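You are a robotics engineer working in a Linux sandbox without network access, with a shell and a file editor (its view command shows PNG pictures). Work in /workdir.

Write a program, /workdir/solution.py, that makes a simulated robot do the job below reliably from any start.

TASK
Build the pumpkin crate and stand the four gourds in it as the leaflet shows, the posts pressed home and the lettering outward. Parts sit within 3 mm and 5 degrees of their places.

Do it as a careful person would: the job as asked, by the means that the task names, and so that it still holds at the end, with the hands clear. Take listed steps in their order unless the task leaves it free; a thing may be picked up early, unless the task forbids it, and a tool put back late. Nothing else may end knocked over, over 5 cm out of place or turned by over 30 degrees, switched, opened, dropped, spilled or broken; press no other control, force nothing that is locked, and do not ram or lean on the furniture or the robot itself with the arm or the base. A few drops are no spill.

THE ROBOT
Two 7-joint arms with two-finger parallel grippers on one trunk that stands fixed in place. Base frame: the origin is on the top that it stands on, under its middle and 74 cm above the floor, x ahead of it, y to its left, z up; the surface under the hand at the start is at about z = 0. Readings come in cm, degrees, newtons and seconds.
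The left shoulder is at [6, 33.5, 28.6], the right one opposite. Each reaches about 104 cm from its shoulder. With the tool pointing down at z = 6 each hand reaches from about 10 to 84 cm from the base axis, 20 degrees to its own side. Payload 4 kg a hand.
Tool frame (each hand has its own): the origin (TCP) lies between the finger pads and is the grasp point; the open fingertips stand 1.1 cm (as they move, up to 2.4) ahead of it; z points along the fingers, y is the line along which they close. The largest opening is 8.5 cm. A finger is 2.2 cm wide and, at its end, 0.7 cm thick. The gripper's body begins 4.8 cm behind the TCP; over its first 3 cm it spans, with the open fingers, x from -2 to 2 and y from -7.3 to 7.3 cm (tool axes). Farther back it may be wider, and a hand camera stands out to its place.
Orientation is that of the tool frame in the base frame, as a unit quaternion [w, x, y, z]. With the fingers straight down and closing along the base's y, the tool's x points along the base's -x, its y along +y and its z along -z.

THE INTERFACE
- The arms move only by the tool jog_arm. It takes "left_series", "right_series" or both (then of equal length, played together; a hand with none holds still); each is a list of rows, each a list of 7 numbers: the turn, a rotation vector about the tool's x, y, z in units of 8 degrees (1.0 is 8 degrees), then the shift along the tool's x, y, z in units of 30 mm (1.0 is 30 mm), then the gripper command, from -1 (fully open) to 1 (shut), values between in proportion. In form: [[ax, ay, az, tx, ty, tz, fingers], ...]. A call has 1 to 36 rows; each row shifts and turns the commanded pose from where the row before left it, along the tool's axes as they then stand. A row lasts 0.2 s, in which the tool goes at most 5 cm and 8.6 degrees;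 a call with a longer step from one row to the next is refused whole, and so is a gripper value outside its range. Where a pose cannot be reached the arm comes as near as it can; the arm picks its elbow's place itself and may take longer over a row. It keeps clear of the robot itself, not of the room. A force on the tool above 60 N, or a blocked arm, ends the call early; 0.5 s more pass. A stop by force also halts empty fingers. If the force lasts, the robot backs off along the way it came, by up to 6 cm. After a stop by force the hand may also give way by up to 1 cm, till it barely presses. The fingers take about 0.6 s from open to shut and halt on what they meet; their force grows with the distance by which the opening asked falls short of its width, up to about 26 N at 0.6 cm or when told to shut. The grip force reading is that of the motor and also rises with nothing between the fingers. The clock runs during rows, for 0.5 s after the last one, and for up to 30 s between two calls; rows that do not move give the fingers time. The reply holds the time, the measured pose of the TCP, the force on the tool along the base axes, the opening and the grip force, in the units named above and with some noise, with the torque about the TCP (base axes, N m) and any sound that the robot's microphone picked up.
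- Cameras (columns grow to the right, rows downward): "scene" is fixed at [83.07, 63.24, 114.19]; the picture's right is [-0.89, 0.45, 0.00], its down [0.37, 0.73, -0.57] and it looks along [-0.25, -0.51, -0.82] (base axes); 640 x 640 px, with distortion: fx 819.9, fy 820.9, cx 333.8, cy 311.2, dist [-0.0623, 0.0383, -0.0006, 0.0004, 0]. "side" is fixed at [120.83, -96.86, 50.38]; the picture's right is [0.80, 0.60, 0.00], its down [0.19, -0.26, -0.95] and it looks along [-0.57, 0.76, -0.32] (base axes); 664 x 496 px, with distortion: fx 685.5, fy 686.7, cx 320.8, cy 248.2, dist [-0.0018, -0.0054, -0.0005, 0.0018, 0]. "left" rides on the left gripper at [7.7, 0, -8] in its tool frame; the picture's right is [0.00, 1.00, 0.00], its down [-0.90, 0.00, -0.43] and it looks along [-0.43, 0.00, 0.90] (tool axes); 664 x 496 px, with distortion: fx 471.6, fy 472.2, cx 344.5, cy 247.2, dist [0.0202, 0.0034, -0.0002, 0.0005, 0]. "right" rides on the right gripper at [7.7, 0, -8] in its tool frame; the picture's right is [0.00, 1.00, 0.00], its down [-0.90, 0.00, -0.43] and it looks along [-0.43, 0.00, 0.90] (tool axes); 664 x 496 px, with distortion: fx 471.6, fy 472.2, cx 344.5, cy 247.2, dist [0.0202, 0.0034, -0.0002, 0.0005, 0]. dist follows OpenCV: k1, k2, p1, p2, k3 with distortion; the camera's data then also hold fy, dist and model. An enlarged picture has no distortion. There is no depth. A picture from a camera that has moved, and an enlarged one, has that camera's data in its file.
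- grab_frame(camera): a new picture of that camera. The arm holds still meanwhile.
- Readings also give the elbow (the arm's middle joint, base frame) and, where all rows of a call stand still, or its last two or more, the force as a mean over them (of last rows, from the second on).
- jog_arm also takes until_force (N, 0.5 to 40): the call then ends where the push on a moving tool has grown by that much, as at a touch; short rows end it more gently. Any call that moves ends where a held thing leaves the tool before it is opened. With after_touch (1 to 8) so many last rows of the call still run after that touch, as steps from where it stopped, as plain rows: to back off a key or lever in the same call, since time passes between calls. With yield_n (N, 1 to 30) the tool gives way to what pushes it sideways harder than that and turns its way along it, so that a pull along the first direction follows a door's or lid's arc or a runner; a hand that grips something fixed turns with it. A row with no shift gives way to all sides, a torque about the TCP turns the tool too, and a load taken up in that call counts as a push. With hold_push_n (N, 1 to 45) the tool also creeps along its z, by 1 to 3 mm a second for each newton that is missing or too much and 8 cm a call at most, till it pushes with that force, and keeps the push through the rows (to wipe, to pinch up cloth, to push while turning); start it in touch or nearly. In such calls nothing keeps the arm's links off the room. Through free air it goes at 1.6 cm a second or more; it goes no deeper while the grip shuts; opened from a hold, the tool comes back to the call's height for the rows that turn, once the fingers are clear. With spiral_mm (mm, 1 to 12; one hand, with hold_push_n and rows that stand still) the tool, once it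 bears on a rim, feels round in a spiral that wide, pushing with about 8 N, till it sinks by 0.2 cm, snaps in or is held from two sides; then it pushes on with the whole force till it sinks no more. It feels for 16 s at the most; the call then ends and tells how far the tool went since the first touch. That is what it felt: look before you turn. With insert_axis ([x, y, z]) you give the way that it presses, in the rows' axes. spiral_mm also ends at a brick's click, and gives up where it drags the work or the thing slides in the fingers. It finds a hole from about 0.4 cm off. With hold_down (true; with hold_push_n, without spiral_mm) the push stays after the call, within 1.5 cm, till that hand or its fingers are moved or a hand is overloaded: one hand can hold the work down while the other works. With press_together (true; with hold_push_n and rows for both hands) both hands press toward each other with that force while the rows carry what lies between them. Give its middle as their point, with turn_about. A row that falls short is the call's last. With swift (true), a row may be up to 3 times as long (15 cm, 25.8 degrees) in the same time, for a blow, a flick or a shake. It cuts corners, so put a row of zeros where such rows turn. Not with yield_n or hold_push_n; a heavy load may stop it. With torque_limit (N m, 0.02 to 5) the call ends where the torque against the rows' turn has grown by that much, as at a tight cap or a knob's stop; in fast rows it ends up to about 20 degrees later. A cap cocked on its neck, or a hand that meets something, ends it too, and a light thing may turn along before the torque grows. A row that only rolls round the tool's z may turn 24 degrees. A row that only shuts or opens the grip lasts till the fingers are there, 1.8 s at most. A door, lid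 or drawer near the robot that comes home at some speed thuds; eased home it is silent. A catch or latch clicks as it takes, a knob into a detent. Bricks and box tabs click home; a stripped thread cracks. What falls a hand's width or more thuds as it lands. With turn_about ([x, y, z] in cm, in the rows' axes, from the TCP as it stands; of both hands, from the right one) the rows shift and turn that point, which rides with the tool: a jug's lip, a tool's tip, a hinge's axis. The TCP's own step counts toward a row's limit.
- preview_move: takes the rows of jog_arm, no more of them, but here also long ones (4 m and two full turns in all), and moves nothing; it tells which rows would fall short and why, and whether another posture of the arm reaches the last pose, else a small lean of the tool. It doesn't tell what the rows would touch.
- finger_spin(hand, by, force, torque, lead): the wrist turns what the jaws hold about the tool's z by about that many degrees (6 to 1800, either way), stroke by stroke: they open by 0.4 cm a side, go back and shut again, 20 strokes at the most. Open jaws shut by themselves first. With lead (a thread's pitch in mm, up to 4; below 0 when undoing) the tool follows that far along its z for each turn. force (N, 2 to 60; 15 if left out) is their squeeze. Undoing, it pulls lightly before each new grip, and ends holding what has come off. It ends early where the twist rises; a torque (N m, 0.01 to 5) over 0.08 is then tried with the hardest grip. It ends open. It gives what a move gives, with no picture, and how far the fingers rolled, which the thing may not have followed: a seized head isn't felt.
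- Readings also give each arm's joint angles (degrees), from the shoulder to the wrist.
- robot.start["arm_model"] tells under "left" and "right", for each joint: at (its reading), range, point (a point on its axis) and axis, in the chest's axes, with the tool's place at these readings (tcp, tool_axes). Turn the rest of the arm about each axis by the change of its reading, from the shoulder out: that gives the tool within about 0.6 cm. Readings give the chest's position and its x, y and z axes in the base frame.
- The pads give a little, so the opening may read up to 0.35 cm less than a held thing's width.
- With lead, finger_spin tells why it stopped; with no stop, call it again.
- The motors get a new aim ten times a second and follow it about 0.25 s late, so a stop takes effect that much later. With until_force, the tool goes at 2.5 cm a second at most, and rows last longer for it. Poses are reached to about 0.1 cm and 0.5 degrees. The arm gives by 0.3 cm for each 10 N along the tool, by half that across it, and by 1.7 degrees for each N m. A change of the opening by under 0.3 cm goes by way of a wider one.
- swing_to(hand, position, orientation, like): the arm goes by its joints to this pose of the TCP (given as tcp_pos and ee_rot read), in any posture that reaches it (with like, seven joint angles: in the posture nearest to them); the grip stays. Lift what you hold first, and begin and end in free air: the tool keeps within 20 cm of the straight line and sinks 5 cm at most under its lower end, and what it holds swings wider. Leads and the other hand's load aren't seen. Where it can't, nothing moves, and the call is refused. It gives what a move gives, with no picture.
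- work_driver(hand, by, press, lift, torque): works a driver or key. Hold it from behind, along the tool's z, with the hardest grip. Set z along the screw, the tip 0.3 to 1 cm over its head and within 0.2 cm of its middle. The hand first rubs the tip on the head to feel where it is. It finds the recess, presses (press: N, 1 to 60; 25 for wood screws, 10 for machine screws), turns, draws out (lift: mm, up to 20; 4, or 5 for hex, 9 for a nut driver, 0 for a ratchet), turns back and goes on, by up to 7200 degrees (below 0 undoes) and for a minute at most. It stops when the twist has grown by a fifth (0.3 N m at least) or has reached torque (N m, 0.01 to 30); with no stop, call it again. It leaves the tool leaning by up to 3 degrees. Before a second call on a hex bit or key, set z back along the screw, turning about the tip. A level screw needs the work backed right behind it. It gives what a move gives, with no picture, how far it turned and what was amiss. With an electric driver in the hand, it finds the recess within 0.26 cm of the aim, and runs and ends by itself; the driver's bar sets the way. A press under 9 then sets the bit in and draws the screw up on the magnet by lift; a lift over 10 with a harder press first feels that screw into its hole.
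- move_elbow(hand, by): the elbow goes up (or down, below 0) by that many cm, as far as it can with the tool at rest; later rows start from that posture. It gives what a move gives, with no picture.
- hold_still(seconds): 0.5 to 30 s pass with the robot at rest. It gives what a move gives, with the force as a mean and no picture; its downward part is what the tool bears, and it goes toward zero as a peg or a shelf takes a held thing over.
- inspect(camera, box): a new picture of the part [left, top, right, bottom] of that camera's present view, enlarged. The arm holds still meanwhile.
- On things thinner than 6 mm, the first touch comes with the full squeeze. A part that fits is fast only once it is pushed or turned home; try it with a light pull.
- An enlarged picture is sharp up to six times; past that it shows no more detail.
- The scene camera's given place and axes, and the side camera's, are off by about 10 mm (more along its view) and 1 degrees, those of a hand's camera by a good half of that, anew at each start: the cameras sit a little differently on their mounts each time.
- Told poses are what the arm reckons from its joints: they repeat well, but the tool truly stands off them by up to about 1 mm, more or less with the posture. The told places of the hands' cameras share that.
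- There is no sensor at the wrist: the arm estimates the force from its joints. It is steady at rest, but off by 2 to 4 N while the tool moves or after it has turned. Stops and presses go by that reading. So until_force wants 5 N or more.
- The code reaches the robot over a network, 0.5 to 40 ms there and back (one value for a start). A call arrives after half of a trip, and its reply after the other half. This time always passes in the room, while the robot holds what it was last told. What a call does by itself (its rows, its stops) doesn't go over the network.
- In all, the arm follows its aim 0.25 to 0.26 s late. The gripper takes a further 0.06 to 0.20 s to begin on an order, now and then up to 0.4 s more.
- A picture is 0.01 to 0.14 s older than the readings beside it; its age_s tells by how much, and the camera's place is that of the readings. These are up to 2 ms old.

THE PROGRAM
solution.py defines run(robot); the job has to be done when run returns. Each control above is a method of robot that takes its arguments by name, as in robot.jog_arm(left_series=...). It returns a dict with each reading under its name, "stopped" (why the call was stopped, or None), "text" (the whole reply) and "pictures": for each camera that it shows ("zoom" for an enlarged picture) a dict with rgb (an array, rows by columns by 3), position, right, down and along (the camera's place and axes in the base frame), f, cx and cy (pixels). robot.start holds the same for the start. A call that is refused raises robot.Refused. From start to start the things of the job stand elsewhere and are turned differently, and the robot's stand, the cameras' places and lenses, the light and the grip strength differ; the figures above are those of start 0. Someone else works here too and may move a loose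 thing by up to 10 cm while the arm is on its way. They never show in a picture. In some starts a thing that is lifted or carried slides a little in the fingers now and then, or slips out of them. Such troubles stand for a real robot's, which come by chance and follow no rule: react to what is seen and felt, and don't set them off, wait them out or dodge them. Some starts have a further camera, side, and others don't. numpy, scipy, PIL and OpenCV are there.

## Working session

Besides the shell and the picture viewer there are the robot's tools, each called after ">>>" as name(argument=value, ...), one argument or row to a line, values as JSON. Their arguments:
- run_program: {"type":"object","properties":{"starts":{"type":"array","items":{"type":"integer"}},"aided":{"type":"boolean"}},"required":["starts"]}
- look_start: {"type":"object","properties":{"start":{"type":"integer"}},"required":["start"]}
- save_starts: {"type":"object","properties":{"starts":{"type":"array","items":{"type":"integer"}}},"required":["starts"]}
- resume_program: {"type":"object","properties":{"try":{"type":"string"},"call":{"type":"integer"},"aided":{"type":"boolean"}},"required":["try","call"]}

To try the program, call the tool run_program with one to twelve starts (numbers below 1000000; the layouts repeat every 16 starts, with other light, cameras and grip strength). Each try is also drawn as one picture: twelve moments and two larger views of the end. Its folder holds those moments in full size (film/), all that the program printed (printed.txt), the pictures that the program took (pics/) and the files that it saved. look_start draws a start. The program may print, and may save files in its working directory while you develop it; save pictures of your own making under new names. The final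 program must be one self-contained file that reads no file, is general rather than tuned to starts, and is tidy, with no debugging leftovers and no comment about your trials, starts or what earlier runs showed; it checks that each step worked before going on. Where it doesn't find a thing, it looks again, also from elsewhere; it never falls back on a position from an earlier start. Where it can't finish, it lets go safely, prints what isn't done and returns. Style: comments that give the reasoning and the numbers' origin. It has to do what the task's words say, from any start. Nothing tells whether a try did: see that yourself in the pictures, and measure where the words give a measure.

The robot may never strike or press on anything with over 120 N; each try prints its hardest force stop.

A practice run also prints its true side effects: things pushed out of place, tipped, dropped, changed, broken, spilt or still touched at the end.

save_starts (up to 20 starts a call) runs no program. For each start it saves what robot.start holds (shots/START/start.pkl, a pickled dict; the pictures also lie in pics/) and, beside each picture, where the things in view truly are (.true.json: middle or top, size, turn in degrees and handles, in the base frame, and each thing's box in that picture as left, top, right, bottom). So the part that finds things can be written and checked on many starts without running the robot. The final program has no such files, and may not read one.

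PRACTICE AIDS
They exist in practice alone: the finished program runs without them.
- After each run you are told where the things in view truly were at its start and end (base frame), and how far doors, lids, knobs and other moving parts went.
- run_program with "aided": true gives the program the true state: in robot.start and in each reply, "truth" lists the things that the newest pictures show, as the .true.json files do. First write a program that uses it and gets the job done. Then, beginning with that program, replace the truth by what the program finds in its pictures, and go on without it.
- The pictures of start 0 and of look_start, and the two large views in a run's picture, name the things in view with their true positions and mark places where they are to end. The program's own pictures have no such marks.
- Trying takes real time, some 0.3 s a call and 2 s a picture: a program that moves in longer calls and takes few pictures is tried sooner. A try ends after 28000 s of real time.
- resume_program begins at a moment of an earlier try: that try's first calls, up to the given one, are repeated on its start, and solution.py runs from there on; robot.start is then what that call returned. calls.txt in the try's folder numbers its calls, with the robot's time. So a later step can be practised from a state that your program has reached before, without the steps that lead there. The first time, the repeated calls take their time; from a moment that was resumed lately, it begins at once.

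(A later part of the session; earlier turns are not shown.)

```bash
cd /workdir; cat src/1_vision.py
```

```text
"""Builds the pumpkin crate and stands the four gourds in it.

The leaflet's order is: posts, end panels, plain slats, lettered slats, gourds.
Everything is measured with the hand cameras, by fitting the known edges of the
parts to the pictures. The left hand sets the posts and gourds. The right hand
threads the walls into their grooves while the left one's camera looks on. A part
that slips, or isn't where it was, is searched for, stood up and fetched again.
"""

import copy
import functools
import itertools

import cv2
import numpy as np
from scipy import fft, ndimage
from scipy.optimize import least_squares
from scipy.spatial.transform import Rotation

# ---------------------------------------------------------------- frames
# A pose is a 4 x 4 matrix; lengths are in cm and angles in degrees.


def pose(at=(0, 0, 0), yaw=0.0, pitch=0.0, roll=0.0):
    T = np.eye(4)
    T[:3, :3] = Rotation.from_euler("ZYX", [yaw, pitch, roll], degrees=True).as_matrix()
    T[:3, 3] = at
    return T


def twist(d):
    """The pose of a shift d[:3] and a rotation vector d[3:]."""
    T = np.eye(4)
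    T[:3, :3] = Rotation.from_rotvec(d[3:], degrees=True).as_matrix()
    T[:3, 3] = d[:3]
    return T


def untwist(T):
    return np.r_[T[:3, 3], Rotation.from_matrix(T[:3, :3]).as_rotvec(degrees=True)]


def inv(T):
    return np.linalg.inv(T)


def apply(T, points):
    return np.asarray(points, float) @ T[:3, :3].T + T[:3, 3]


def shifted(T, by):
    """T moved along the base's axes."""
    return pose(by) @ T


def about(point, turn):
    """The same turn, about this point."""
    return pose(point) @ turn @ inv(pose(point))


def heading(T):
    return np.degrees(np.arctan2(T[1, 0], T[0, 0]))


def slant(direction):
    """The angle between a unit vector and straight up."""
    return np.degrees(np.arccos(np.clip(direction[2], -1, 1)))


def wrap(angle, period=360.0):
    return (angle + period / 2) % period - period / 2


def unit(v):
    return v / np.maximum(np.linalg.norm(v, axis=-1, keepdims=True), 1e-9)


def gap(A, B):
    """Distance and angle between two poses."""
    d = untwist(inv(A) @ B)
    return np.linalg.norm(d[:3]), np.linalg.norm(d[3:])


# ---------------------------------------------------------------- models


class Shape:
    """Points along a thing's edges, to be matched with edges in a picture, and
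    boxes that stand for its bulk, to tell what it hides."""

    def __init__(self, bevel=0.0):
        self.bevel = bevel
        self.faint_creases = True  # an edge between two faces in view may hardly show
        self.boxes = []
        self.edges = np.zeros((0, 13))  # point, tangent, two face normals, kind

    def line(self, a, b, face1, face2, kind=0, step=0.3):
        """Kind 0 is a solid's edge. Kind 1 is a rim on a face (face1 is that
        face) whose side toward face2 is the darker one."""
        a, b = np.array(a, float), np.array(b, float)
        length = np.linalg.norm(b - a)
        margin = min(0.12 / length, 0.3)  # corners are blurred and rounded
        count = max(2, round(length / step))
        rows = [np.r_[a + t * (b - a), (b - a) / length, face1, face2, kind]
                for t in np.linspace(margin, 1 - margin, count)]
        self.edges = np.vstack([self.edges, rows])

    def prism(self, outline, low, high, step, upright_step):
        """An upright solid; its outline runs anticlockwise."""
        corners = np.c_[np.array(outline, float), np.zeros(len(outline))]
        along = unit(np.roll(corners, -1, 0) - corners)
        out = np.cross(along, UP)
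        for i, (a, b) in enumerate(zip(corners, np.roll(corners, -1, 0))):
            self.line(a + high * UP, b + high * UP, UP, out[i], step=step)
            self.line(a + low * UP, b + low * UP, -UP, out[i], step=step)
            if np.cross(along[i - 1], along[i])[2] > 0:
                self.line(a + low * UP, a + high * UP, out[i - 1], out[i], step=upright_step)

    def rim(self, outline, step=0.3, dark_inside=True):
        corners = np.c_[np.array(outline, float), np.zeros(len(outline))]
        for a, b in zip(corners, np.roll(corners, -1, 0)):
            inward = np.cross(UP, unit(b - a))
            self.line(a, b, UP, inward if dark_inside else -inward, 1, step)

    def ring(self, middle, radius, count=36):
        angles = np.linspace(0, 2 * np.pi, count, endpoint=False)
        out = np.c_[np.cos(angles), np.sin(angles), 0 * angles]
        rows = np.c_[np.r_[middle, 0] + radius * out, np.cross(UP, out),
                     np.tile(UP, (count, 1)), -out, np.ones(count)]
        self.edges = np.vstack([self.edges, rows])

    def box(self, low, high):
        self.boxes.append((np.array(low, float), np.array(high, float)))
        return self

    def add(self, other, T):
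        """Take in another shape that stands square to this one."""
        e = other.edges.copy()
        self.bevel = max(self.bevel, other.bevel)
        e[:, :3] = apply(T, e[:, :3])
        for k in (3, 6, 9):
            e[:, k:k + 3] = e[:, k:k + 3] @ T[:3, :3].T
        self.edges = np.vstack([self.edges, e])
        for box in other.boxes:
            corners = apply(T, box)
            self.box(corners.min(0), corners.max(0))
        return self

    def edges_from(self, eye):
        return self.edges

    def upper(self, T):
        """The shape without the edges that are underneath when it lies at T: those merge
        with its shadow. The creases between lit tops and shaded sides show well."""
        shape = copy.copy(self)
        shape.edges = self.edges[(self.edges[:, 6:9] + self.edges[:, 9:12]) @ T[2, :3] > -0.5]
        shape.faint_creases = False
        return shape

    def tops(self):
        """The corners of each level face that it shows from above."""
        return [[(x, y, high[2]) for x, y in rectangle(*(high - low)[:2], (high + low) / 2)]
                for low, high in self.boxes]

    def hides(self, T, eye, points):
        """Which points lie behind this shape, standing at T, as seen from eye."""
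        back = inv(T)
        start = apply(back, eye)
        ray = apply(back, points) - start
        ray[np.abs(ray) < 1e-9] = 1e-9
        hidden = np.zeros(len(points), bool)
        for low, high in self.boxes:
            a, b = (low - start) / ray, (high - start) / ray
            enter, leave = np.minimum(a, b).max(1), np.maximum(a, b).min(1)
            hidden |= (enter < leave) & (enter < 1) & (leave > 0)
        return hidden


class GourdShape(Shape):
    """A gourd's body as a smooth barrel, origin in the middle of its foot. Its
    outline slides over the surface, so it is worked out for each viewpoint."""

    RADIUS, WAIST, HALF, POWER = 2.31, 3.3, 3.7, 2.44

    def edges_from(self, eye):
        t = np.linspace(-1, 1, 81)
        radius = self.RADIUS * (1 - np.abs(t) ** self.POWER) ** (1 / self.POWER)
        height = np.maximum(self.WAIST + self.HALF * t, 0)
        sight = self.WAIST * UP - eye
        ray = unit(sight)
        first = unit(np.cross(ray, np.eye(3)[np.abs(ray).argmin()]))
        angles = np.linspace(0, 2 * np.pi, 60, endpoint=False)[:, None]
        around = np.cos(angles) * first + np.sin(angles) * np.cross(ray, first)
        out = unit(around - ray * self.RADIUS / np.linalg.norm(sight))
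        k = (np.linalg.norm(out[:, :2], axis=1)[:, None] * radius + out[:, 2:] * height).argmax(1)
        point = np.c_[unit(out[:, :2]) * radius[k, None], height[k]]
        return np.c_[point, np.cross(ray, around), unit(eye - point), -out, np.ones(len(point))]

    def tops(self):
        """Steps that enclose the ribs and the crooked stem."""
        return [[apply(pose(yaw=angle), (radius, 0, z)) for angle in range(0, 360, 30)]
                for radius, z in ((2.5, 5.2), (2.1, 6.3), (1.5, 7.0), (0.7, 8.3))]

    def hides(self, T, eye, points):
        scale = 0.96 * np.array([self.RADIUS, self.RADIUS, self.WAIST])
        start = (apply(inv(T), eye) - self.WAIST * UP) / scale
        ray = (apply(inv(T), points) - self.WAIST * UP) / scale - start
        t = np.clip(-(ray @ start) / (ray ** 2).sum(1), 0, 1)
        return np.linalg.norm(start + t[:, None] * ray, axis=1) < 1


UP = np.array([0.0, 0.0, 1.0])
QUARTERS = [(1, 1), (-1, 1), (-1, -1), (1, -1)]


def rectangle(length, width, middle=(0, 0)):
    return [(middle[0] + a * length / 2, middle[1] + b * width / 2) for a, b in QUARTERS]


# The kit's measures, read off enlarged pictures of its parts.
FLOOR_TOP = 1.8
SOCKETS = [(9.8 * a, 5.8 * b) for a, b in QUARTERS]
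SOCKET_WIDTH = 1.26
SEATS = [(4.3 * a, 2.7 * b) for a, b in QUARTERS]
SEAT_RADIUS = 2.03
SEAT_DEPTH = 0.4
POST_WIDTH, POST_HEIGHT = 2.2, 6.8
TENON_WIDTH, TENON_LENGTH = 1.2, 1.2
GROOVE_WIDTH, CORE_WIDTH = 0.7, 1.1
THICKNESS, CHAMFER = 0.6, 0.18
# The paints against the wood around them: log(red / green), log(blue / green).
PAINTS = {"orange": (0.42, -0.52), "green": (-0.31, 0.08), "teal": (-0.6, 0.2)}


def floor_shape(open_sockets):
    """Origin in the middle of the top face, x along the length."""
    shape = Shape()
    for middle in open_sockets:
        shape.rim(rectangle(SOCKET_WIDTH, SOCKET_WIDTH, middle), step=0.15)
    for middle in SEATS:
        shape.ring(middle, SEAT_RADIUS)
    return shape.box((-11.3, -7.3, -FLOOR_TOP), (11.3, 7.3, -0.1))


def post_shape():
    """Origin in the middle of the shoulder that comes to rest on the floor."""
    h, g, c = POST_WIDTH / 2, GROOVE_WIDTH / 2, CORE_WIDTH / 2
    side = [(h, -h), (h, -g), (c, -g), (c, g), (h, g)]
    outline = [apply(pose(yaw=90 * k), (x, y, 0))[:2] for k in range(4) for x, y in side]
    shape = Shape(bevel=0.07)
    shape.prism(outline, 0, POST_HEIGHT, 0.15, 0.25)
    shape.box((-c, -c, 0), (c, c, POST_HEIGHT))
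    for a, b in QUARTERS:
        legs = np.array([(a * g, b * g, 0), (a * h, b * h, POST_HEIGHT)])
        shape.box(legs.min(0), legs.max(0))
    return shape


def plate_shape(length, height):
    """A slat or end panel: origin in the middle of the lower edge, x along it."""
    x, c = length / 2, CHAMFER
    flat = Shape(bevel=0.05)
    flat.prism([(c - x, 0), (x - c, 0), (x, c), (x, height - c), (x - c, height), (c - x, height),
                (-x, height - c), (-x, c)], -THICKNESS / 2, THICKNESS / 2, 0.3, 0.07)
    flat.box((-x, c, -THICKNESS / 2), (x, height - c, THICKNESS / 2))
    flat.box((c - x, 0, -THICKNESS / 2), (x - c, height, THICKNESS / 2))
    return Shape().add(flat, pose(roll=90))


def peg_shape(width, low, high):
    """A post's tenon or a gourd's stem, in the frame of its part."""
    shape = Shape(bevel=0.1)
    shape.prism(rectangle(width, width), low, high, 0.12, 0.12)
    return shape.box((-width / 2, -width / 2, low), (width / 2, width / 2, high))


def handle_shape():
    """The straight rims of the hand hole near an end panel's top, on both faces."""
    shape = Shape(bevel=0.05)
    for side, (z, inward) in itertools.product((1, -1), ((3.6, UP), (5.0, -UP))):
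        y = side * THICKNESS / 2
        shape.line((-1.7, y, z), (1.7, y, z), (0, side, 0), inward, step=0.15)
    return shape.box((-2.4, -THICKNESS / 2, 0), (2.4, THICKNESS / 2, 3.6)).box((-2.4, -THICKNESS / 2, 5), (2.4, THICKNESS / 2, 6))


def board_shape(width, thickness):
    """A kit board, 30 cm along x and paler than the table; origin on its top."""
    shape = Shape()
    shape.rim(rectangle(30, width), step=0.6, dark_inside=False)
    return shape.box((-15, -width / 2, -thickness), (15, width / 2, -0.1))


def leaflet_shape():
    """Steps that enclose the leaflet, which leans back between the crate and the robot."""
    shape = Shape()
    for z in range(3, 28, 3):
        shape.box((5, -24, 0), (31.5 - 0.55 * z, 24, z))
    return shape


def finger_reach(opening):
    """How far the fingertips stand ahead of the TCP: 2.4 shut, 1.1 wide open."""
    return 2.4 - 1.3 * (opening / 8.5) ** 2.5


def finger_shape(opening):
    """Pads, fingers, knuckles and links in the tool's frame, as the other hand's camera shows them."""
    tip, y = finger_reach(opening), opening / 2
    shape = Shape()
    for s in (1, -1):
        for x, thick, back, front in ((1.15, 0.8, 4.0, -0.05), (1.05, 1.5, 4.2, 0.5),
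                                      (1.5, 3.3, 5.6, 3.8), (2.0, 7.2 - y, 9.5, 5.2)):
            ys = sorted((s * y, s * (y + thick)))
            shape.box((-x, ys[0], tip - back), (x, ys[1], tip - front))
    return shape


def hand_points(opening):
    """Points all through the hand and wrist, in the tool's frame, close enough
    together that no part fits between them."""
    shape = finger_shape(opening)
    shape.box((-2, -4.5, -8), (2, 4.5, -4.8)).box((-4, -4.5, -15), (4, 4.5, -8))  # palm, motor
    shape.box((4, -2.5, -12.5), (10.5, 2.5, -6.8))                                # camera
    shape.box((-4.5, -4.5, -35), (4.5, 4.5, -15)).box((4.5, -4.5, -20), (9, 4.5, -15))  # wrist
    grids = [np.meshgrid(*(np.linspace(a, b, int((b - a) / spacing) + 2) for a, b in zip(low, high)))
             for low, high in shape.boxes for spacing in [np.clip((high - low).min() / 5, 0.4, 1.0)]]
    return np.vstack([np.stack(grid, -1).reshape(-1, 3) for grid in grids])


class Relief:
    """How high the known things stand over each spot of the table, with their
    sides widened by a margin."""

    CELL, CORNER, SIZE = 0.1, np.array([0, -80]), np.array([900, 1600])

    def __init__(self, things, margin):
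        heights = np.zeros(self.SIZE[::-1], np.float32)
        tops = [apply(T, top) for shape, T in things for top in shape.tops()]
        for top in sorted(tops, key=lambda top: top[:, 2].max()):
            cv2.fillConvexPoly(heights, self.cells(top).astype(np.int32), top[:, 2].max())
        width = 2 * round(margin / self.CELL) + 1
        self.heights = cv2.dilate(heights, cv2.getStructuringElement(cv2.MORPH_ELLIPSE, (width, width)))

    def cells(self, points):
        return np.clip(np.rint((points[..., :2] - self.CORNER) / self.CELL), 0, self.SIZE - 1).astype(int)

    def over(self, points):
        """How far each point lies above it."""
        cells = self.cells(points)
        return points[..., 2] - self.heights[cells[..., 1], cells[..., 0]]


# ---------------------------------------------------------------- pictures


class View:
    """A picture with its camera. `fix` takes the camera's told pose to its true one."""

    def __init__(self, picture, fix=np.eye(4)):
        self.rgb = picture["rgb"].astype(np.float32)
        self.told = np.eye(4)
        axes = np.column_stack([picture[k] for k in ("right", "down", "along")])
        self.told[:3, :3] = Rotation.from_matrix(axes).as_matrix()
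        self.told[:3, 3] = picture["position"]
        self.focal = np.array([picture["f"], picture.get("fy", picture["f"])])
        self.centre = np.array([picture["cx"], picture["cy"]])
        self.dist = np.array(picture.get("dist", np.zeros(5)), float)
        self.size = np.array(self.rgb.shape[1::-1])
        self.camera = self.told @ fix
        self.tool = None      # the tool's pose, for a hand's camera
< truncated lines 371-380 >
...   x, y = xy[..., 0], xy[..., 1]
        k1, k2, p1, p2, k3 = self.dist
        r2 = x * x + y * y
        radial = 1 + r2 * (k1 + r2 * (k2 + r2 * k3))
        bent = np.stack([x * radial + 2 * p1 * x * y + p2 * (r2 + 2 * x * x),
                         y * radial + p1 * (r2 + 2 * y * y) + 2 * p2 * x * y], -1)
        return bent * self.focal + self.centre

    def project(self, points):
        return self.pixels(apply(inv(self.camera), points))

    def rays(self, pixels):
        K = np.array([[self.focal[0], 0, self.centre[0]], [0, self.focal[1], self.centre[1]], [0, 0, 1]])
        xy = cv2.undistortPoints(np.array(pixels, float).reshape(-1, 1, 2), K, self.dist)[:, 0]
        return unit(np.c_[xy, np.ones(len(xy))]) @ self.camera[:3, :3].T

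    def on_plane(self, pixels, height):
        rays = self.rays(pixels)
        return self.eye + rays * ((height - self.eye[2]) / rays[:, 2:])

    def inside(self, pixels, margin=3):
        return np.all((pixels >= margin) & (pixels <= self.size - 1 - margin), axis=-1)

    def sample(self, pixels, image=None):
        at = pixels.astype(np.float32).reshape(len(pixels), -1, 2)
        image = self.rgb if image is None else image
        got = cv2.remap(image, at, None, cv2.INTER_LINEAR, borderMode=cv2.BORDER_REPLICATE)
        return got.reshape(pixels.shape[:-1] + image.shape[2:])

    def tint(self, colour):
        """For each pixel how far it has this colour: 0 for wood, 1 for the paint."""
        light = np.log(cv2.GaussianBlur(self.rgb, (0, 0), 1.0) + 6)
        chroma = light[..., [0, 2]] - light[..., [1]]
        # Wood fills most of every picture, so it is the reference against colour casts.
        bright = light.mean(2) > np.percentile(light.mean(2), 40)
        chroma -= np.median(chroma[bright], axis=0)
        paint = np.array(PAINTS[colour])
        along = chroma @ paint / (paint @ paint)
        aside = np.abs(chroma @ (paint[::-1] * [1, -1])) / (paint @ paint)
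        return (along - np.maximum(aside - 0.3, 0)).astype(np.float32)

    def silhouette(self, colour, shrink):
        """A smaller view that shows this colour dark and all else light."""
        small = copy.copy(self)
        light = 220 - 170 * np.clip((self.tint(colour) - 0.25) / 0.5, 0, 1)
        light = cv2.resize(light, None, fx=1 / shrink, fy=1 / shrink, interpolation=cv2.INTER_AREA)
        small.rgb = np.dstack([cv2.GaussianBlur(light, (0, 0), 0.7)] * 3)
        small.size = np.array(light.shape[::-1])
        small.focal, small.centre = self.focal / shrink, (self.centre + 0.5) / shrink - 0.5
        return small

    def hidden(self, points, things):
        hidden = np.zeros(len(points), bool)
        for shape, T in list(things) + self.in_front:
            hidden |= shape.hides(T, self.eye, points)
        return hidden


class Outline:
    """The edge points of a shape that a view should show, and how strong an edge
    the picture has at each distance across them."""

    STEP = 0.5  # pixels between the readings across an edge

    def __init__(self, view, shape, T, others, reach):
        e = shape.edges_from(apply(inv(T), view.eye))
        point, tangent, face1, face2, rim = e[:, :3], e[:, 3:6], e[:, 6:9], e[:, 9:12], e[:, 12] > 0
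        ray = unit(point - apply(inv(T), view.eye))
        facing1, facing2 = -(ray * face1).sum(1), -(ray * face2).sum(1)
        across = unit(np.cross(tangent, ray))
        across *= np.sign((across * np.where(rim[:, None], -face2, face1 + face2)).sum(1))[:, None]
        # Where a face is seen nearly edge on, its two edges merge; keep the outer one.
        crease = ~rim & (np.minimum(facing1, facing2) > 0)
        keep = np.where(rim, facing1, np.maximum(facing1, facing2)) > 0.02
        keep &= ~crease | (np.minimum(facing1, facing2) > 0.2)
        # A rounded edge shows its outline where the ray grazes the rounding.
        bulge = np.where(crease[:, None], unit(face1 + face2), across)
        inward = (face1 + face2) / np.maximum(1 + (face1 * face2).sum(1, keepdims=True), 1)
        rounded = point + ~rim[:, None] * shape.bevel * (bulge - inward)
        clear = apply(T, point + 0.03 * np.where(rim[:, None], face1, face1 + face2))
        keep &= ~view.hidden(clear, [(shape, T)])
        depth = np.linalg.norm(clear - view.eye, axis=1, keepdims=True)
        aside = 2.5 * depth / view.focal[0] * (across @ T[:3, :3].T)
        for side in (1, -1):
            keep &= ~view.hidden(clear + side * aside, others)
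        at = view.project(apply(T, rounded))
        along = view.project(apply(T, rounded + 0.1 * tangent)) - at
        # An edge that points at the camera has no length in the picture.
        keep &= view.inside(at) & (np.linalg.norm(along, axis=1) > 0.02 * view.focal[0] / depth[:, 0])
        self.view, self.count = view, int(keep.sum())
        self.points, self.at, self.crease = rounded[keep], at[keep], crease[keep] & shape.faint_creases
        if not self.count:
            return
        along = unit(along[keep])
        self.normal = along[:, ::-1] * [1, -1]
        outward = view.project(apply(T, self.points + 0.05 * across[keep])) - self.at
        self.normal *= np.sign((self.normal * outward).sum(1))[:, None]
        self.offsets = np.arange(-reach - 1, reach + 1.01, self.STEP)
        grid = (self.at[:, None, None] + self.offsets[:, None, None] * self.normal[:, None, None]
                + np.array([-1.2, 0, 1.2])[:, None] * along[:, None, None])
        profile = view.sample(grid).mean(2)
        change = profile[:, 4:] - profile[:, :-4]
        level = (profile[:, 4:] + profile[:, :-4]).mean(2) / 2 + 15
        self.offsets = self.offsets[2:-2]
        self.slope = np.where(rim[keep, None], np.maximum(change.mean(2), 0), np.sqrt((change ** 2).mean(2)))
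        contrast = self.slope / level
        # Grain and noise change the brightness by up to about 5 % over 2 px.
        self.strength = contrast ** 2 / (contrast ** 2 + 0.1 ** 2)

    def misses(self, T, camera=None):
        """How far each point lies across its edge, in pixels, with the shape at T."""
        camera = self.view.camera if camera is None else camera
        return ((self.view.pixels(apply(inv(camera) @ T, self.points)) - self.at) * self.normal).sum(1)

    def peaks(self):
        """For each point the offset of the likeliest edge, and its weight."""
        s = self.slope
        top = np.zeros(s.shape, bool)
        top[:, 1:-1] = (s[:, 1:-1] >= s[:, :-2]) & (s[:, 1:-1] > s[:, 2:])
        nearness = 1 / (1 + (self.offsets / self.offsets[-1]) ** 2)
        best = np.clip((top * s * nearness).argmax(1), 1, s.shape[1] - 2)
        rows = np.arange(self.count)
        a, b, c = s[rows, best - 1], s[rows, best], s[rows, best + 1]
        fraction = np.clip(0.5 * (a - c) / np.minimum(a - 2 * b + c, -1e-6), -1, 1)
        weight = top[rows, best] * self.strength[rows, best] * np.where(self.crease, 0.3, 1.0)
        return self.offsets[best] + self.STEP * fraction, weight


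class Fit:
    """A pose found in pictures, the share of the expected edge points that were
    there, their number, and the pose's standard errors along its own axes."""

    def __init__(self, T, share=0.0, count=0, error=np.full(6, np.inf), outlines=()):
        self.T, self.share, self.count, self.error, self.outlines = T, share, count, error, outlines

    def good(self, share=0.5, count=30):
        return self.share >= share and self.count >= count


def best_of(fits):
    return max(fits, key=lambda found: found.count * found.share)


def slopes(outlines, T, free):
    """Pixels across each edge point for a unit step in each free direction."""
    steps = 0.01 * np.eye(6)[free]
    return np.column_stack([np.concatenate([o.misses(T @ twist(d)) - o.misses(T) for o in outlines])
                            for d in steps]) / 0.01


def outlines_of(views, shape, T, others, reach):
    found = [Outline(view, shape, T, others, reach) for view in views]
    return [o for o in found if o.count]


def capture(views, shape, T, span, others=()):
    """The best of a grid of poses within +-span (at most three of the six
    directions) of T. Summing over all points first keeps grain, shadows and
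    neighbouring edges from leading the fine fit astray."""
    span = np.array(span, float)
    free = np.flatnonzero(span)
    outlines = outlines_of(views, shape, T, others, 1)
    if not outlines:
        return T
    swing = np.abs(slopes(outlines, T, free)) * span[free]
    reach = int(np.clip(np.percentile(swing.sum(1), 95) + 2, 3, 60))
    outlines = outlines_of(views, shape, T, others, reach)
    rate = slopes(outlines, T, free).astype(np.float32)
    strength = np.vstack([o.strength * np.where(o.crease, 0.5, 1.0)[:, None] for o in outlines])
    axes = [np.linspace(-s, s, 2 * int(np.clip(px / 1.2, 2, 14)) + 1)
            for s, px in zip(span[free], np.percentile(swing, 90, axis=0))]
    grid = np.stack(np.meshgrid(*axes), -1).reshape(-1, len(free)).astype(np.float32)
    column = np.rint((grid @ rate.T + reach) / Outline.STEP).astype(np.int32)
    score = strength[np.arange(len(rate)), np.clip(column, 0, strength.shape[1] - 1)].mean(1)
    step = np.zeros(6)
    step[free] = grid[np.argmax(score - 0.01 * ((grid / span[free]) ** 2).sum(1))]
    return T @ twist(step)


def refine(views, shape, T, sigma, others=(), prior=None):
    """Robust least squares on the edge points. sigma says how far the pose may
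    stray from the prior in each of its six directions; 0 locks a direction."""
    sigma = np.array(sigma, float)
    free = np.flatnonzero(sigma)
    prior = T if prior is None else prior
    for reach, scale in ((4, 1.5), (3, 0.8), (2, 0.5), (2, 0.4)):
        outlines = outlines_of(views, shape, T, others, reach)
        if sum(o.count for o in outlines) < 8:
            return Fit(T)
        offset, weight = map(np.concatenate, zip(*[o.peaks() for o in outlines]))
        rate = slopes(outlines, T, free)
        strayed = untwist(inv(prior) @ T)[free]
        step = np.zeros(len(free))
        for _ in range(6):
            miss = offset - rate @ step
            # Neighbouring points err alike, so each counts as one of 1 px error.
            w = weight / (1 + (miss / scale) ** 2)
            stiffness = rate.T @ (rate * w[:, None]) + np.diag(sigma[free] ** -2)
            step = np.linalg.solve(stiffness, rate.T @ (w * offset) - strayed / sigma[free] ** 2)
        full, error = np.zeros(6), np.zeros(6)
        full[free], error[free] = step, np.sqrt(np.diag(np.linalg.inv(stiffness)))
        T = T @ twist(full)
    sharp = ~np.concatenate([o.crease for o in outlines])
    there = (np.abs(miss) < 1.0) & (weight > 0.25) & sharp
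    return Fit(T, there.sum() / max(sharp.sum(), 1), int(there.sum()), error, outlines)


def fit(views, shape, T, span, sigma, others=()):
    start = T
    for shrink in (1.0, 0.35):
        start = capture(views, shape, start, shrink * np.array(span), others)
    return refine(views, shape, start, sigma, others, prior=T)


def search_flat(view, shape, height, region, yaws):
    """Find a thing that lies flat by its rims alone, anywhere in region (x0, x1,
    y0, y1): lay the picture out as a map at the rims' height and correlate its
    brightness slopes with those expected. Returns the best pose."""
    cell = 0.2
    rims = shape.edges[shape.edges[:, 12] > 0]
    half = int(np.linalg.norm(rims[:, :2], axis=1).max() / cell) + 2
    xs, ys = (np.arange(low - half * cell, high + half * cell, cell) for low, high in (region[:2], region[2:]))
    ground = np.stack([*np.meshgrid(xs, ys), np.full((len(ys), len(xs)), height)], -1)
    at = view.project(ground)
    seen = view.inside(at) & ~view.hidden(ground.reshape(-1, 3), ()).reshape(at.shape[:2])
    grey = np.log(cv2.GaussianBlur(view.rgb.mean(2), (0, 0), 0.9) + 15)
    slope = np.array(np.gradient(cv2.GaussianBlur(view.sample(at, grey), (0, 0), 0.8))[::-1])
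    slope *= cv2.erode(seen.astype(np.uint8), np.ones((5, 5)))
    # Strong edges count no more than clear ones: 3 % a cell is more than grain.
    slope /= np.linalg.norm(slope, axis=0) + 0.03
    size = [fft.next_fast_len(n, True) for n in seen.shape]
    spectrum = fft.rfft2(slope.astype(np.float32), size)
    best = (-np.inf, None)
    for yaw in yaws:
        turn = pose(yaw=yaw)
        cells = np.rint(apply(turn, rims[:, :3])[:, :2] / cell).astype(int)
        pattern = np.zeros((*size, 2), np.float32)
        np.add.at(pattern, (-cells[:, 1], -cells[:, 0]), -apply(turn, rims[:, 9:12])[:, :2])
        score = fft.irfft2((spectrum * fft.rfft2(pattern.transpose(2, 0, 1))).sum(0), size)
        score = score[half:len(ys) - half, half:len(xs) - half]
        j, i = np.unravel_index(score.argmax(), score.shape)
        if score[j, i] > best[0]:
            best = (score[j, i], pose((xs[half + i], ys[half + j], height), yaw))
    return best[1]


def gourd_spots(view, colour, height, allowed):
    """Where gourds of this colour stand on a surface of that height. The picture is
    laid out as a map at their waist; allowed(points) says where to look."""
    cell, level = 0.25, height + GourdShape.WAIST
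    xs, ys = np.arange(25, 75, cell), np.arange(-50, 55, cell)
    ground = np.stack([*np.meshgrid(xs, ys), np.full((len(ys), len(xs)), level)], -1)
    at = view.project(ground)
    # Grey things, such as the fingers, come to half of the green paint's tint.
    painted = view.inside(at) & allowed(ground) & (view.sample(at, view.tint(colour)) > 0.7)
    cover = cv2.GaussianBlur(painted.astype(np.float32), (0, 0), 1.3 / cell)
    spots = []
    # A whole gourd covers 0.8 of that blur, half of one 0.55.
    while cover.max() > 0.5 and len(spots) < 4:
        spot = ground[np.unravel_index(cover.argmax(), cover.shape)]
        cover[np.linalg.norm(ground - spot, axis=-1) < 4.2] = 0
        spots.append(spot - GourdShape.WAIST * UP)
    return spots


def calibrate(views, poses, shape):
    """The camera's true place on its mount, from views of one thing that lies
    flat and still; poses are its free fits in each view. Returns the fix, the
    thing's pose and the worst view's mean miss in pixels."""
    data = []
    for view, T in zip(views, poses):
        outline = Outline(view, shape, T, (), 2)
        data.append((outline, *outline.peaks()))
    first = pose((*poses[0][:2, 3], FLOOR_TOP), heading(poses[0]))

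    def misses(x):
        T, fix = first @ pose((x[6], x[7], 0), x[8]), twist(x[:6])
        return [(o.misses(T, o.view.told @ fix) - offset) * np.sqrt(weight) for o, offset, weight in data]

    def all_misses(x):
        return np.concatenate(misses(x) + [0.5 * x[:6]])  # the mount is within 1 cm and 1 degree or so

    x = least_squares(all_misses, np.zeros(9), loss="soft_l1").x
    x = least_squares(all_misses, x, loss="cauchy", f_scale=0.5).x
    worst = max(np.abs(m).sum() / np.sqrt(d[2]).sum() for m, d in zip(misses(x), data))
    return twist(x[:6]), first @ pose((x[6], x[7], 0), x[8]), worst
```

```bash
cd /workdir; cat src/2_search.py src/3_arm.py
```

```text
# ---------------------------------------------------------------- searching for a fallen part


class EdgeMap:
    """The straight edges in a view: as a list of end points, and as maps of how
    near each pixel is to an edge of each direction."""

    DIRECTIONS = 16

    def __init__(self, view):
        self.view = view
        # In red, the teal paint stands out from the wood as well as shade does.
        red = cv2.GaussianBlur(view.rgb[..., 0], (0, 0), 0.6)
        red = np.clip(255 * (red / np.percentile(red, 99)) ** 0.7, 0, 255).astype(np.uint8)
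        ends = cv2.createLineSegmentDetector(quant=1.2).detect(red)[0].reshape(-1, 2, 2).astype(float)
        way = ends[:, 1:] - ends[:, :1]
        along = ends[:, :1] + np.linspace(0.1, 0.9, 9)[:, None] * way
        across = 1.5 * unit(way)[..., ::-1] * [1, -1]
        a, b = view.sample(along + across).mean(1), view.sample(along - across).mean(1)
        contrast = np.abs(a - b).max(1) / ((a + b).mean(1) / 2 + 15)
        length = np.linalg.norm(way[:, 0], axis=1)
        keep = (length > 7) & (contrast > 0.05)  # grain stays under 5 %
        self.ends, self.length, self.strong = ends[keep], length[keep], contrast[keep] > 0.12
        columns, rows = np.meshgrid(*(np.arange(0, n, 4) for n in view.size))
        beyond_fingers = view.eye + 20 * view.rays(np.c_[columns.ravel(), rows.ravel()])
        self.open = ~view.hidden(beyond_fingers, ()).reshape(rows.shape)
        self.draw(np.ones(len(self.ends), bool))

    def direction(self, way):
        return np.arctan2(way[..., 1], way[..., 0]) / np.pi * self.DIRECTIONS

    def draw(self, chosen):
        """Make the maps from these edges; they fade out 2.5 px from an edge."""
        self.maps = np.zeros((self.DIRECTIONS, *self.view.size[::-1]), np.float32)
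        direction = self.direction(self.ends[:, 1] - self.ends[:, 0])
        for k in range(self.DIRECTIONS):
            near = chosen & (np.abs(wrap(direction - k, self.DIRECTIONS)) <= 1)
            for edges, worth in ((near, 0.7), (near & self.strong, 1.0)):
                blank = np.ones(self.maps.shape[1:], np.uint8)
                cv2.polylines(blank, list(np.rint(self.ends[edges]).astype(np.int32)), False, 0)
                distance = np.minimum(cv2.distanceTransform(blank, cv2.DIST_L2, 3), 99)
                self.maps[k] = np.maximum(self.maps[k], worth / (1 + (distance / 2.5) ** 2) ** 1.5)

    def support(self, points, tangents):
        """How well the picture bears out edge points in the room: above 0 for, below 0
        against, 0 for those that are out of sight or seen end on."""
        at = self.view.project(points)
        way = self.view.project(points + tangents) - at
        x, y = np.moveaxis(np.rint(np.clip(at, 0, self.view.size - 1)).astype(int), -1, 0)
        weight = self.view.inside(at) * self.open[y // 4, x // 4] * np.minimum(np.linalg.norm(way, axis=-1) / 10, 1)
        return weight * (self.maps[np.rint(self.direction(way)).astype(int) % self.DIRECTIONS, y, x] - 0.3)


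def along_lines(lines, count=10):
    return lines[:, :1] + np.linspace(0, 1, count)[:, None] * (lines[:, 1:] - lines[:, :1])


def lift_edges(own, maps):
    """Each long edge of one picture as a line in the room: it is crossed with the edges
    of the other pictures, and the crossing that all of them bear out best is kept.
    Returns the edges' numbers, the lines' end points and their support."""
    numbers, lines = [], []
    long = np.flatnonzero(own.length > 18)
    rays = own.view.rays(own.ends[long]).reshape(-1, 2, 3)
    for other in maps:
        if other is own:
            continue
        theirs = other.view.rays(other.ends[other.length > 18]).reshape(-1, 2, 3)
        planes = unit(np.cross(theirs[:, 0], theirs[:, 1]))
        cut = np.einsum("aex,bx->abe", rays, planes)
        a, b = np.nonzero((np.abs(cut) > 0.08).all(-1))  # flatter cuts tell no depth
        depth = (planes[b] @ (other.view.eye - own.view.eye))[:, None] / cut[a, b]
        ends = own.view.eye + rays[a] * depth[..., None]
        middle = unit(ends.mean(1) - other.view.eye)
        overlap = (middle[:, None] * theirs[b]).sum(-1).min(1) > (theirs[b, 0] * theirs[b, 1]).sum(-1)
        keep = overlap & ((ends[..., 2] > -0.4) & (ends[..., 2] < 16)).all(1)
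        numbers.append(long[a[keep]])
        lines.append(ends[keep])
    numbers, lines = np.concatenate(numbers), np.concatenate(lines)
    tangents = unit(lines[:, 1:] - lines[:, :1])
    support = sum(m.support(along_lines(lines), tangents).mean(1) for m in maps)
    order = np.argsort(-support)
    best = order[np.unique(numbers[order], return_index=True)[1]]
    return numbers[best], lines[best], support[best]


def poses_on_line(line, edges, step):
    """The poses that lay one of a shape's edges, given by their ends, along the line,
    rolled about it from level in steps of so many degrees."""
    def frame(a, b):
        x, y, _ = b - a
        return pose((a + b) / 2, np.degrees(np.arctan2(y, x)), slant(unit(b - a)) - 90)

    rolls = np.array([pose(roll=angle) for angle in range(0, 360, step)])
    poses = []
    for ends, (a, b) in itertools.product((line, line[::-1]), np.array(edges, float)):
        play = max(np.linalg.norm(b - a) - np.linalg.norm(line[1] - line[0]), 0) / 2 + 0.3
        start, back = frame(*ends), inv(frame(a, b))
        poses += [start @ pose((x, 0, 0)) @ rolls @ back for x in np.linspace(-play, play, int(play / 0.18) + 2)]
    return np.concatenate(poses)


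def search_edges(views, shape, long_edges, relief):
    """The likeliest poses of a straight-edged part that may lie anywhere and any way up.
    Edges that lie on the relief belong to known things and are left out."""
    maps = [EdgeMap(view) for view in views]
    lifted = [lift_edges(own, maps) for own in maps]
    for own, (numbers, lines, support) in zip(maps, lifted):
        known = (relief.over(along_lines(lines)) < 0.3).mean(1) > 0.7
        own.draw(~np.isin(np.arange(len(own.ends)), numbers[known]))
        support[known] = 0
    lines, support = (np.concatenate([found[k] for found in lifted]) for k in (1, 2))
    worth = np.maximum(support - 0.8, 0) * np.minimum(np.linalg.norm(lines[:, 1] - lines[:, 0], axis=1), 10)
    edges = shape.edges[np.linspace(0, len(shape.edges) - 1, 80).astype(int)]
    chosen = []
    while len(chosen) < 12 and (worth > 0).any():
        line = lines[worth.argmax()]
        worth[np.linalg.norm(np.cross(lines - line[0], unit(line[1] - line[0])), axis=-1).max(1) < 0.4] = 0
        chosen.append(line)

    def likeliest(poses):
        turns = poses[:, :3, :3].transpose(0, 2, 1)
        points, tangents, face1, face2 = (edges[:, k:k + 3] @ turns for k in (0, 3, 6, 9))
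        points += poses[:, None, :3, 3]
        shows = (relief.over(points) > -0.3) * np.where((face1 + face2)[..., 2] > -0.5, 1, 0.3)
        score = -10.0 * (points[..., 2] < -0.3).sum(1)
        for m in maps:
            facing = np.maximum(*(((m.view.eye - points) * face).sum(-1) for face in (face1, face2))) > 0
            score += (m.support(points, tangents) * facing * shows).sum(1)
        return score.max(), poses[score.argmax()]

    # Grain can pass for the further edges of a tilted part, so level poses get their own turn.
    starts = []
    for step in (6, 90):
        found = sorted((likeliest(poses_on_line(line, long_edges, step)) for line in chosen), key=lambda pair: -pair[0])
        starts += [T for score, T in found[:4] if score > 0]
    return starts


def search_gourd(views, colour, middle, others, relief):
    """Poses to try for a gourd that may stand or lie anywhere near middle: its waist is
    where all views show its colour and no known thing is."""
    cell = 0.6
    across = np.arange(-24, 24, cell)
    grid = np.stack(np.meshgrid(middle[0] + across, middle[1] + across, np.arange(-4, 16, cell)), -1)
    points = grid.reshape(len(grid), -1, 3)
    seen, painted = [], []
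    for view in views:
        at = view.project(points)
        seen.append(view.inside(at).ravel())
        painted.append(seen[-1] & (view.sample(at, view.tint(colour)) > 0.65).ravel())
    points = points.reshape(-1, 3)
    solid = np.sum(painted, 0) >= 2
    left, votes = np.flatnonzero(solid), 0
    for view, inside, paint in zip(views, seen, painted):
        clear = inside[left] & ~view.hidden(points[left], others)
        solid[left[clear & ~paint[left]]] = False
        votes += clear
    solid[left[votes < 2]] = False
    cover = ndimage.gaussian_filter(solid.reshape(grid.shape[:3]).astype(np.float32), 1.5 / cell)
    cover[relief.over(grid) < 1.5] = 0
    if cover.max() < 0.25:
        return []
    waist = grid[np.unravel_index(cover.argmax(), cover.shape)]
    turns = [(0, 0)] + [(yaw, 45) for yaw in range(0, 360, 60)] + [(yaw, 90) for yaw in range(0, 180, 30)]
    return [pose(waist, yaw, pitch) @ pose(-GourdShape.WAIST * UP) for yaw, pitch in turns]


def fit_fallen(views, shape, T, others, nudges=()):
    """Fit all six directions. Edges that run side by side are easily mistaken for each
    other, so the fit is begun again after each of the nudges."""
    def settle(T):
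        for _ in range(2):
            found = refine(views, shape.upper(T), T, [1, 1, 1, 10, 10, 10], others)
            T = found.T
        return found

    found = settle(T)
    for nudge in nudges:
        found = best_of([found, settle(found.T @ nudge)])
    return found


# ---------------------------------------------------------------- arms

# The hand camera in the tool's frame, as given; calibration finds the rest.
MOUNT = pose((7.69, 0, -8.055), pitch=-25.5) @ pose(yaw=90)
# From the arm model: shoulder to wrist with the elbow 2 cm short of fully bent and of
# straight, and wrist to TCP.
NEAREST, REACH, HAND_LENGTH = 27.0, 71.5, 31.0
# A swing may sink by 5 cm and the camera hang 10.5 cm under the TCP; gourds reach 10.1.
SWING_HEIGHT = 27.0


class Trouble(Exception):
    """A step didn't work; the message says what was seen or felt."""


def hand_pose(at, yaw=0.0, lean=0.0):
    """Fingers down, the camera toward heading yaw; lean tips the fingers that way."""
    return pose(at, yaw) @ pose(pitch=-lean) @ pose(roll=180)


def at_height(T, z):
    return shifted(T, (0, 0, z - T[2, 3]))


def backed(T, distance):
    """The tool's pose drawn back along its fingers."""
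    return T @ pose((0, 0, -distance))


def aimed(T, point, target):
    """The tool's pose shifted so that this point of the camera's frame is at the target."""
    return shifted(T, target - apply(T @ MOUNT, point))


class Arm:
    def __init__(self, robot, side):
        self.robot, self.side = robot, side
        self.sign = 1 if side == "left" else -1
        self.shoulder = apply(pose(robot.start["chest position"]), (6, 33.5 * self.sign, 0))
        self.fingers = -1.0
        self.fix = np.eye(4)
        self.read(robot.start)
        self.aim = self.T

    def read(self, reply):
        w, x, y, z = reply[self.side + "_ee_rot"]
        self.T = pose(reply[self.side + "_tcp_pos"])
        self.T[:3, :3] = Rotation.from_quat([x, y, z, w]).as_matrix()
        self.opening = reply[self.side + "_grip_width"]
        self.elbow = np.array(reply[self.side + "_elbow"], float)
        self.stopped, self.heard = reply.get("stopped"), reply.get("heard") or ""
        self.force = np.array(reply[self.side + "_contact_force"], float)  #D

    def angles(self, T):
        """T's heading, and its tilt from fingers-down as a rotation vector that turns with
        the heading. The wrist's range is a turn centred 35 degrees toward the other arm."""
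        tilt = unit(np.cross(-UP, T[:3, 2])) * slant(-T[:3, 2])
        yaw = wrap(heading(twist(np.r_[0, 0, 0, -tilt]) @ T) + 35 * self.sign) - 35 * self.sign
        return np.r_[yaw, apply(pose(yaw=-yaw), tilt)]

    def rows(self, goals, step, turn=8.0):
        """Rows along straight lines through the goals, turning the way the wrist is free to."""
        rows, last = [], self.aim
        for start, goal in zip((self.aim, *goals), goals):
            first, way = self.angles(start), goal[:3, 3] - start[:3, 3]
            change = self.angles(goal) - first
            if gap(start, goal)[1] < 20:
                change[0] = wrap(change[0])
            angle = abs(change[0]) + np.linalg.norm(change[1:])
            count = int(max(1, np.ceil(np.linalg.norm(way) / step - 1e-3), np.ceil(angle / turn)))
            for t in np.arange(1, count + 1) / count:
                yaw, *tilt = first + t * change
                T = pose(start[:3, 3] + t * way, yaw) @ twist(np.r_[0, 0, 0, tilt]) @ pose(roll=180)
                d = untwist(inv(last) @ T)
                rows.append([*(d[3:] / 8).tolist(), *(d[:3] / 3).tolist(), self.fingers])
                last = T
        return rows

    def still(self, count):
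        return [[0.0] * 6 + [self.fingers]] * count

    def play(self, rows, goal, **options):
        """Rows add up from the commanded pose, which `aim` keeps track of."""
        for first in range(0, len(rows), 36):
            self.read(self.robot.jog_arm(**{self.side + "_series": rows[first:first + 36]}, **options))
            if self.stopped:
                break
        self.aim = self.T if self.stopped else goal
        return not self.stopped

    def move(self, *goals, step=4.0, settle=3, **options):
        """Returns whether the move ran to its end."""
        return self.play(self.rows(goals, step) + self.still(settle), goals[-1], **options)

    def go(self, *goals, **options):
        """A move through free air that has to arrive."""
        for _ in range(2):
            if not self.move(*goals, **options):
                raise Trouble(f"the {self.side} arm was {self.stopped}")
            distance, angle = gap(self.T, goals[-1])
            if distance < 0.3 and angle < 1.0:
                return
            self.aim, goals = self.T, goals[-1:]
        if distance > 0.6 or angle > 2.0:
            raise Trouble(f"the {self.side} arm fell {distance:.1f} cm and {angle:.0f} degrees short")

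    def wrist(self, T):
        """From the shoulder to the wrist, with the tool at T."""
        return apply(T, (0, 0, -HAND_LENGTH)) - self.shoulder

    def in_range(self, T):
        return NEAREST < np.linalg.norm(self.wrist(T)) < REACH

    def reaches(self, *goals):
        """Whether all joints can follow, from the present posture."""
        return "in reach" in self.robot.preview_move(**{self.side + "_series": self.rows(goals, 5)})["text"]

    def ceiling(self, T):
        """The greatest height at which the arm still reaches this pose."""
        wrist = self.wrist(T)
        return T[2, 3] - wrist[2] + np.sqrt(max(REACH ** 2 - wrist[:2] @ wrist[:2], 0))

    def above(self, T, height):
        """T raised to that height, as far as the arm reaches."""
        return at_height(T, max(T[2, 3], min(height, self.ceiling(T))))

    def within_reach(self, T):
        """T, drawn level toward the shoulder as far as the arm's reach asks."""
        wrist = self.wrist(T)
        excess = np.linalg.norm(wrist[:2]) - np.sqrt(max(REACH ** 2 - wrist[2] ** 2, 0))
        return shifted(T, -max(excess, 0) * unit(wrist * (1, 1, 0)))

    def raise_elbow(self):
        """Turns of the hand swing the elbow sideways bit by bit, toward the room."""
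        axis = unit(self.wrist(self.T))
        out = unit(np.cross(axis, np.cross(self.elbow - self.shoulder, axis)))
        if out @ unit(UP - axis * axis[2]) < np.cos(np.radians(28)):
            self.read(self.robot.move_elbow(hand=self.side, by=30))

    def travel(self, goal, height, step=4.0):
        """Up to that height, across, and down to the goal."""
        up, over = self.above(self.aim, height), self.above(goal, height)
        yaws = self.angles(up)[0], self.angles(goal)[0]
        if abs(yaws[1] - yaws[0]) > 110:
            middle = pose((up[:3, 3] + over[:3, 3]) / 2, np.mean(yaws)) @ pose(roll=180)
            self.go(up, middle, step=step)
            self.raise_elbow()
            up = middle
        self.go(up, over, goal, step=step)
        self.raise_elbow()

    def swing(self, goal):
        """Go by the joints, for large changes of the hand's direction; the elbow ends up high.
        A level hand is the left one, pointing right. Returns whether a posture was found."""
        yaw = self.angles(goal)[0]
        if slant(-goal[:3, 2]) > 50:
            like = [-25, 50, -10, 110, -85, 80, wrap(90 - yaw)]
        else:
            like = [0, 15, 0, 90, 0, 70, wrap(-35 - self.sign * yaw)]
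        x, y, z, w = Rotation.from_matrix(goal[:3, :3]).as_quat().tolist()
        try:
            self.read(self.robot.swing_to(hand=self.side, position=goal[:3, 3].tolist(),
                                          orientation=[w, x, y, z], like=[float(a) for a in like]))
        except self.robot.Refused:
            return False
        self.aim = self.T
        print('    swing', self.side, goal[:3, 3], self.angles(goal), np.round(gap(self.T, goal), 2), self.robot.last[self.side + '_joint angles'], self.elbow, self.stopped)  #D
        if self.stopped:
            raise Trouble(f"the {self.side} arm was {self.stopped}")
        self.raise_elbow()
        return True

    def get_to(self, goal):
        """High through the air to a pose of any direction; returns whether there was a way."""
        if self.swing(goal):
            return True
        if not self.reaches(goal):
            return False
        self.travel(goal, goal[2, 3])
        return True

    def park(self):
        """Out of the other arm's way, in the usual posture. The shoulder can also point the
        upper arm with its first joint half a turn round, next to that joint's limit. From
        there the way back leads through a pose with the upper arm upright."""
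        if self.aim[2, 3] < SWING_HEIGHT - 5:
            self.move(self.above(self.aim, SWING_HEIGHT - 5))
        rest = hand_pose((52, 48 * self.sign, 32), 0, 10)
        if not self.swing(rest):
            self.get_to(hand_pose((42, 44 * self.sign, 33), 0, 10))
            if not self.get_to(rest):
                raise Trouble(f"the {self.side} arm found no way to its resting place")

    def align(self, goal, points, tolerance):
        """Bring these points of the tool's frame to within tolerance, sideways, of
        where they are at the goal. The joints stick against steps under 0.7 mm
        or 0.4 degrees, so each correction goes by way of a detour."""
        if gap(self.aim, goal)[0] > 0.3:
            self.go(goal, step=1)
        for attempt in range(10):
            miss = np.linalg.norm((apply(goal, points) - apply(self.T, points))[:, :2], axis=1).max()
            if miss < tolerance * (1 + 0.1 * attempt):
                break
            # Part of the miss is chance, which it would be wrong to correct in full.
            error = untwist(inv(self.T) @ goal) * (1.0 if attempt == 0 else 0.6)
            aim = self.aim @ twist(error)
            if not self.move(shifted(aim @ pose(yaw=2.5), (0, 0, 0.5)), aim):
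                raise Trouble(f"the {self.side} arm was {self.stopped}")
        print('    align', attempt, round(miss, 3), untwist(inv(goal) @ self.T))  #D
        self.aim = goal  # from here on, steps count from where the tool is

    def grip(self, opening):
        self.fingers = float(np.clip(1 - opening / 4.25, -1, 1))
        self.play(self.still(1), self.aim)

    def look(self):
        """The picture's axes are finer than the orientation reading, and the TCP
        reading is what moves are measured by, so the view takes one of each."""
        view = View(self.robot.grab_frame(camera=self.side)["pictures"][self.side])
        view.tool = view.told @ inv(MOUNT)
        view.tool[:3, 3] = self.T[:3, 3]
        view.told = view.tool @ MOUNT
        view.camera = view.told @ self.fix
        view.in_front = [(finger_shape(self.opening), view.tool)]
        return view
```

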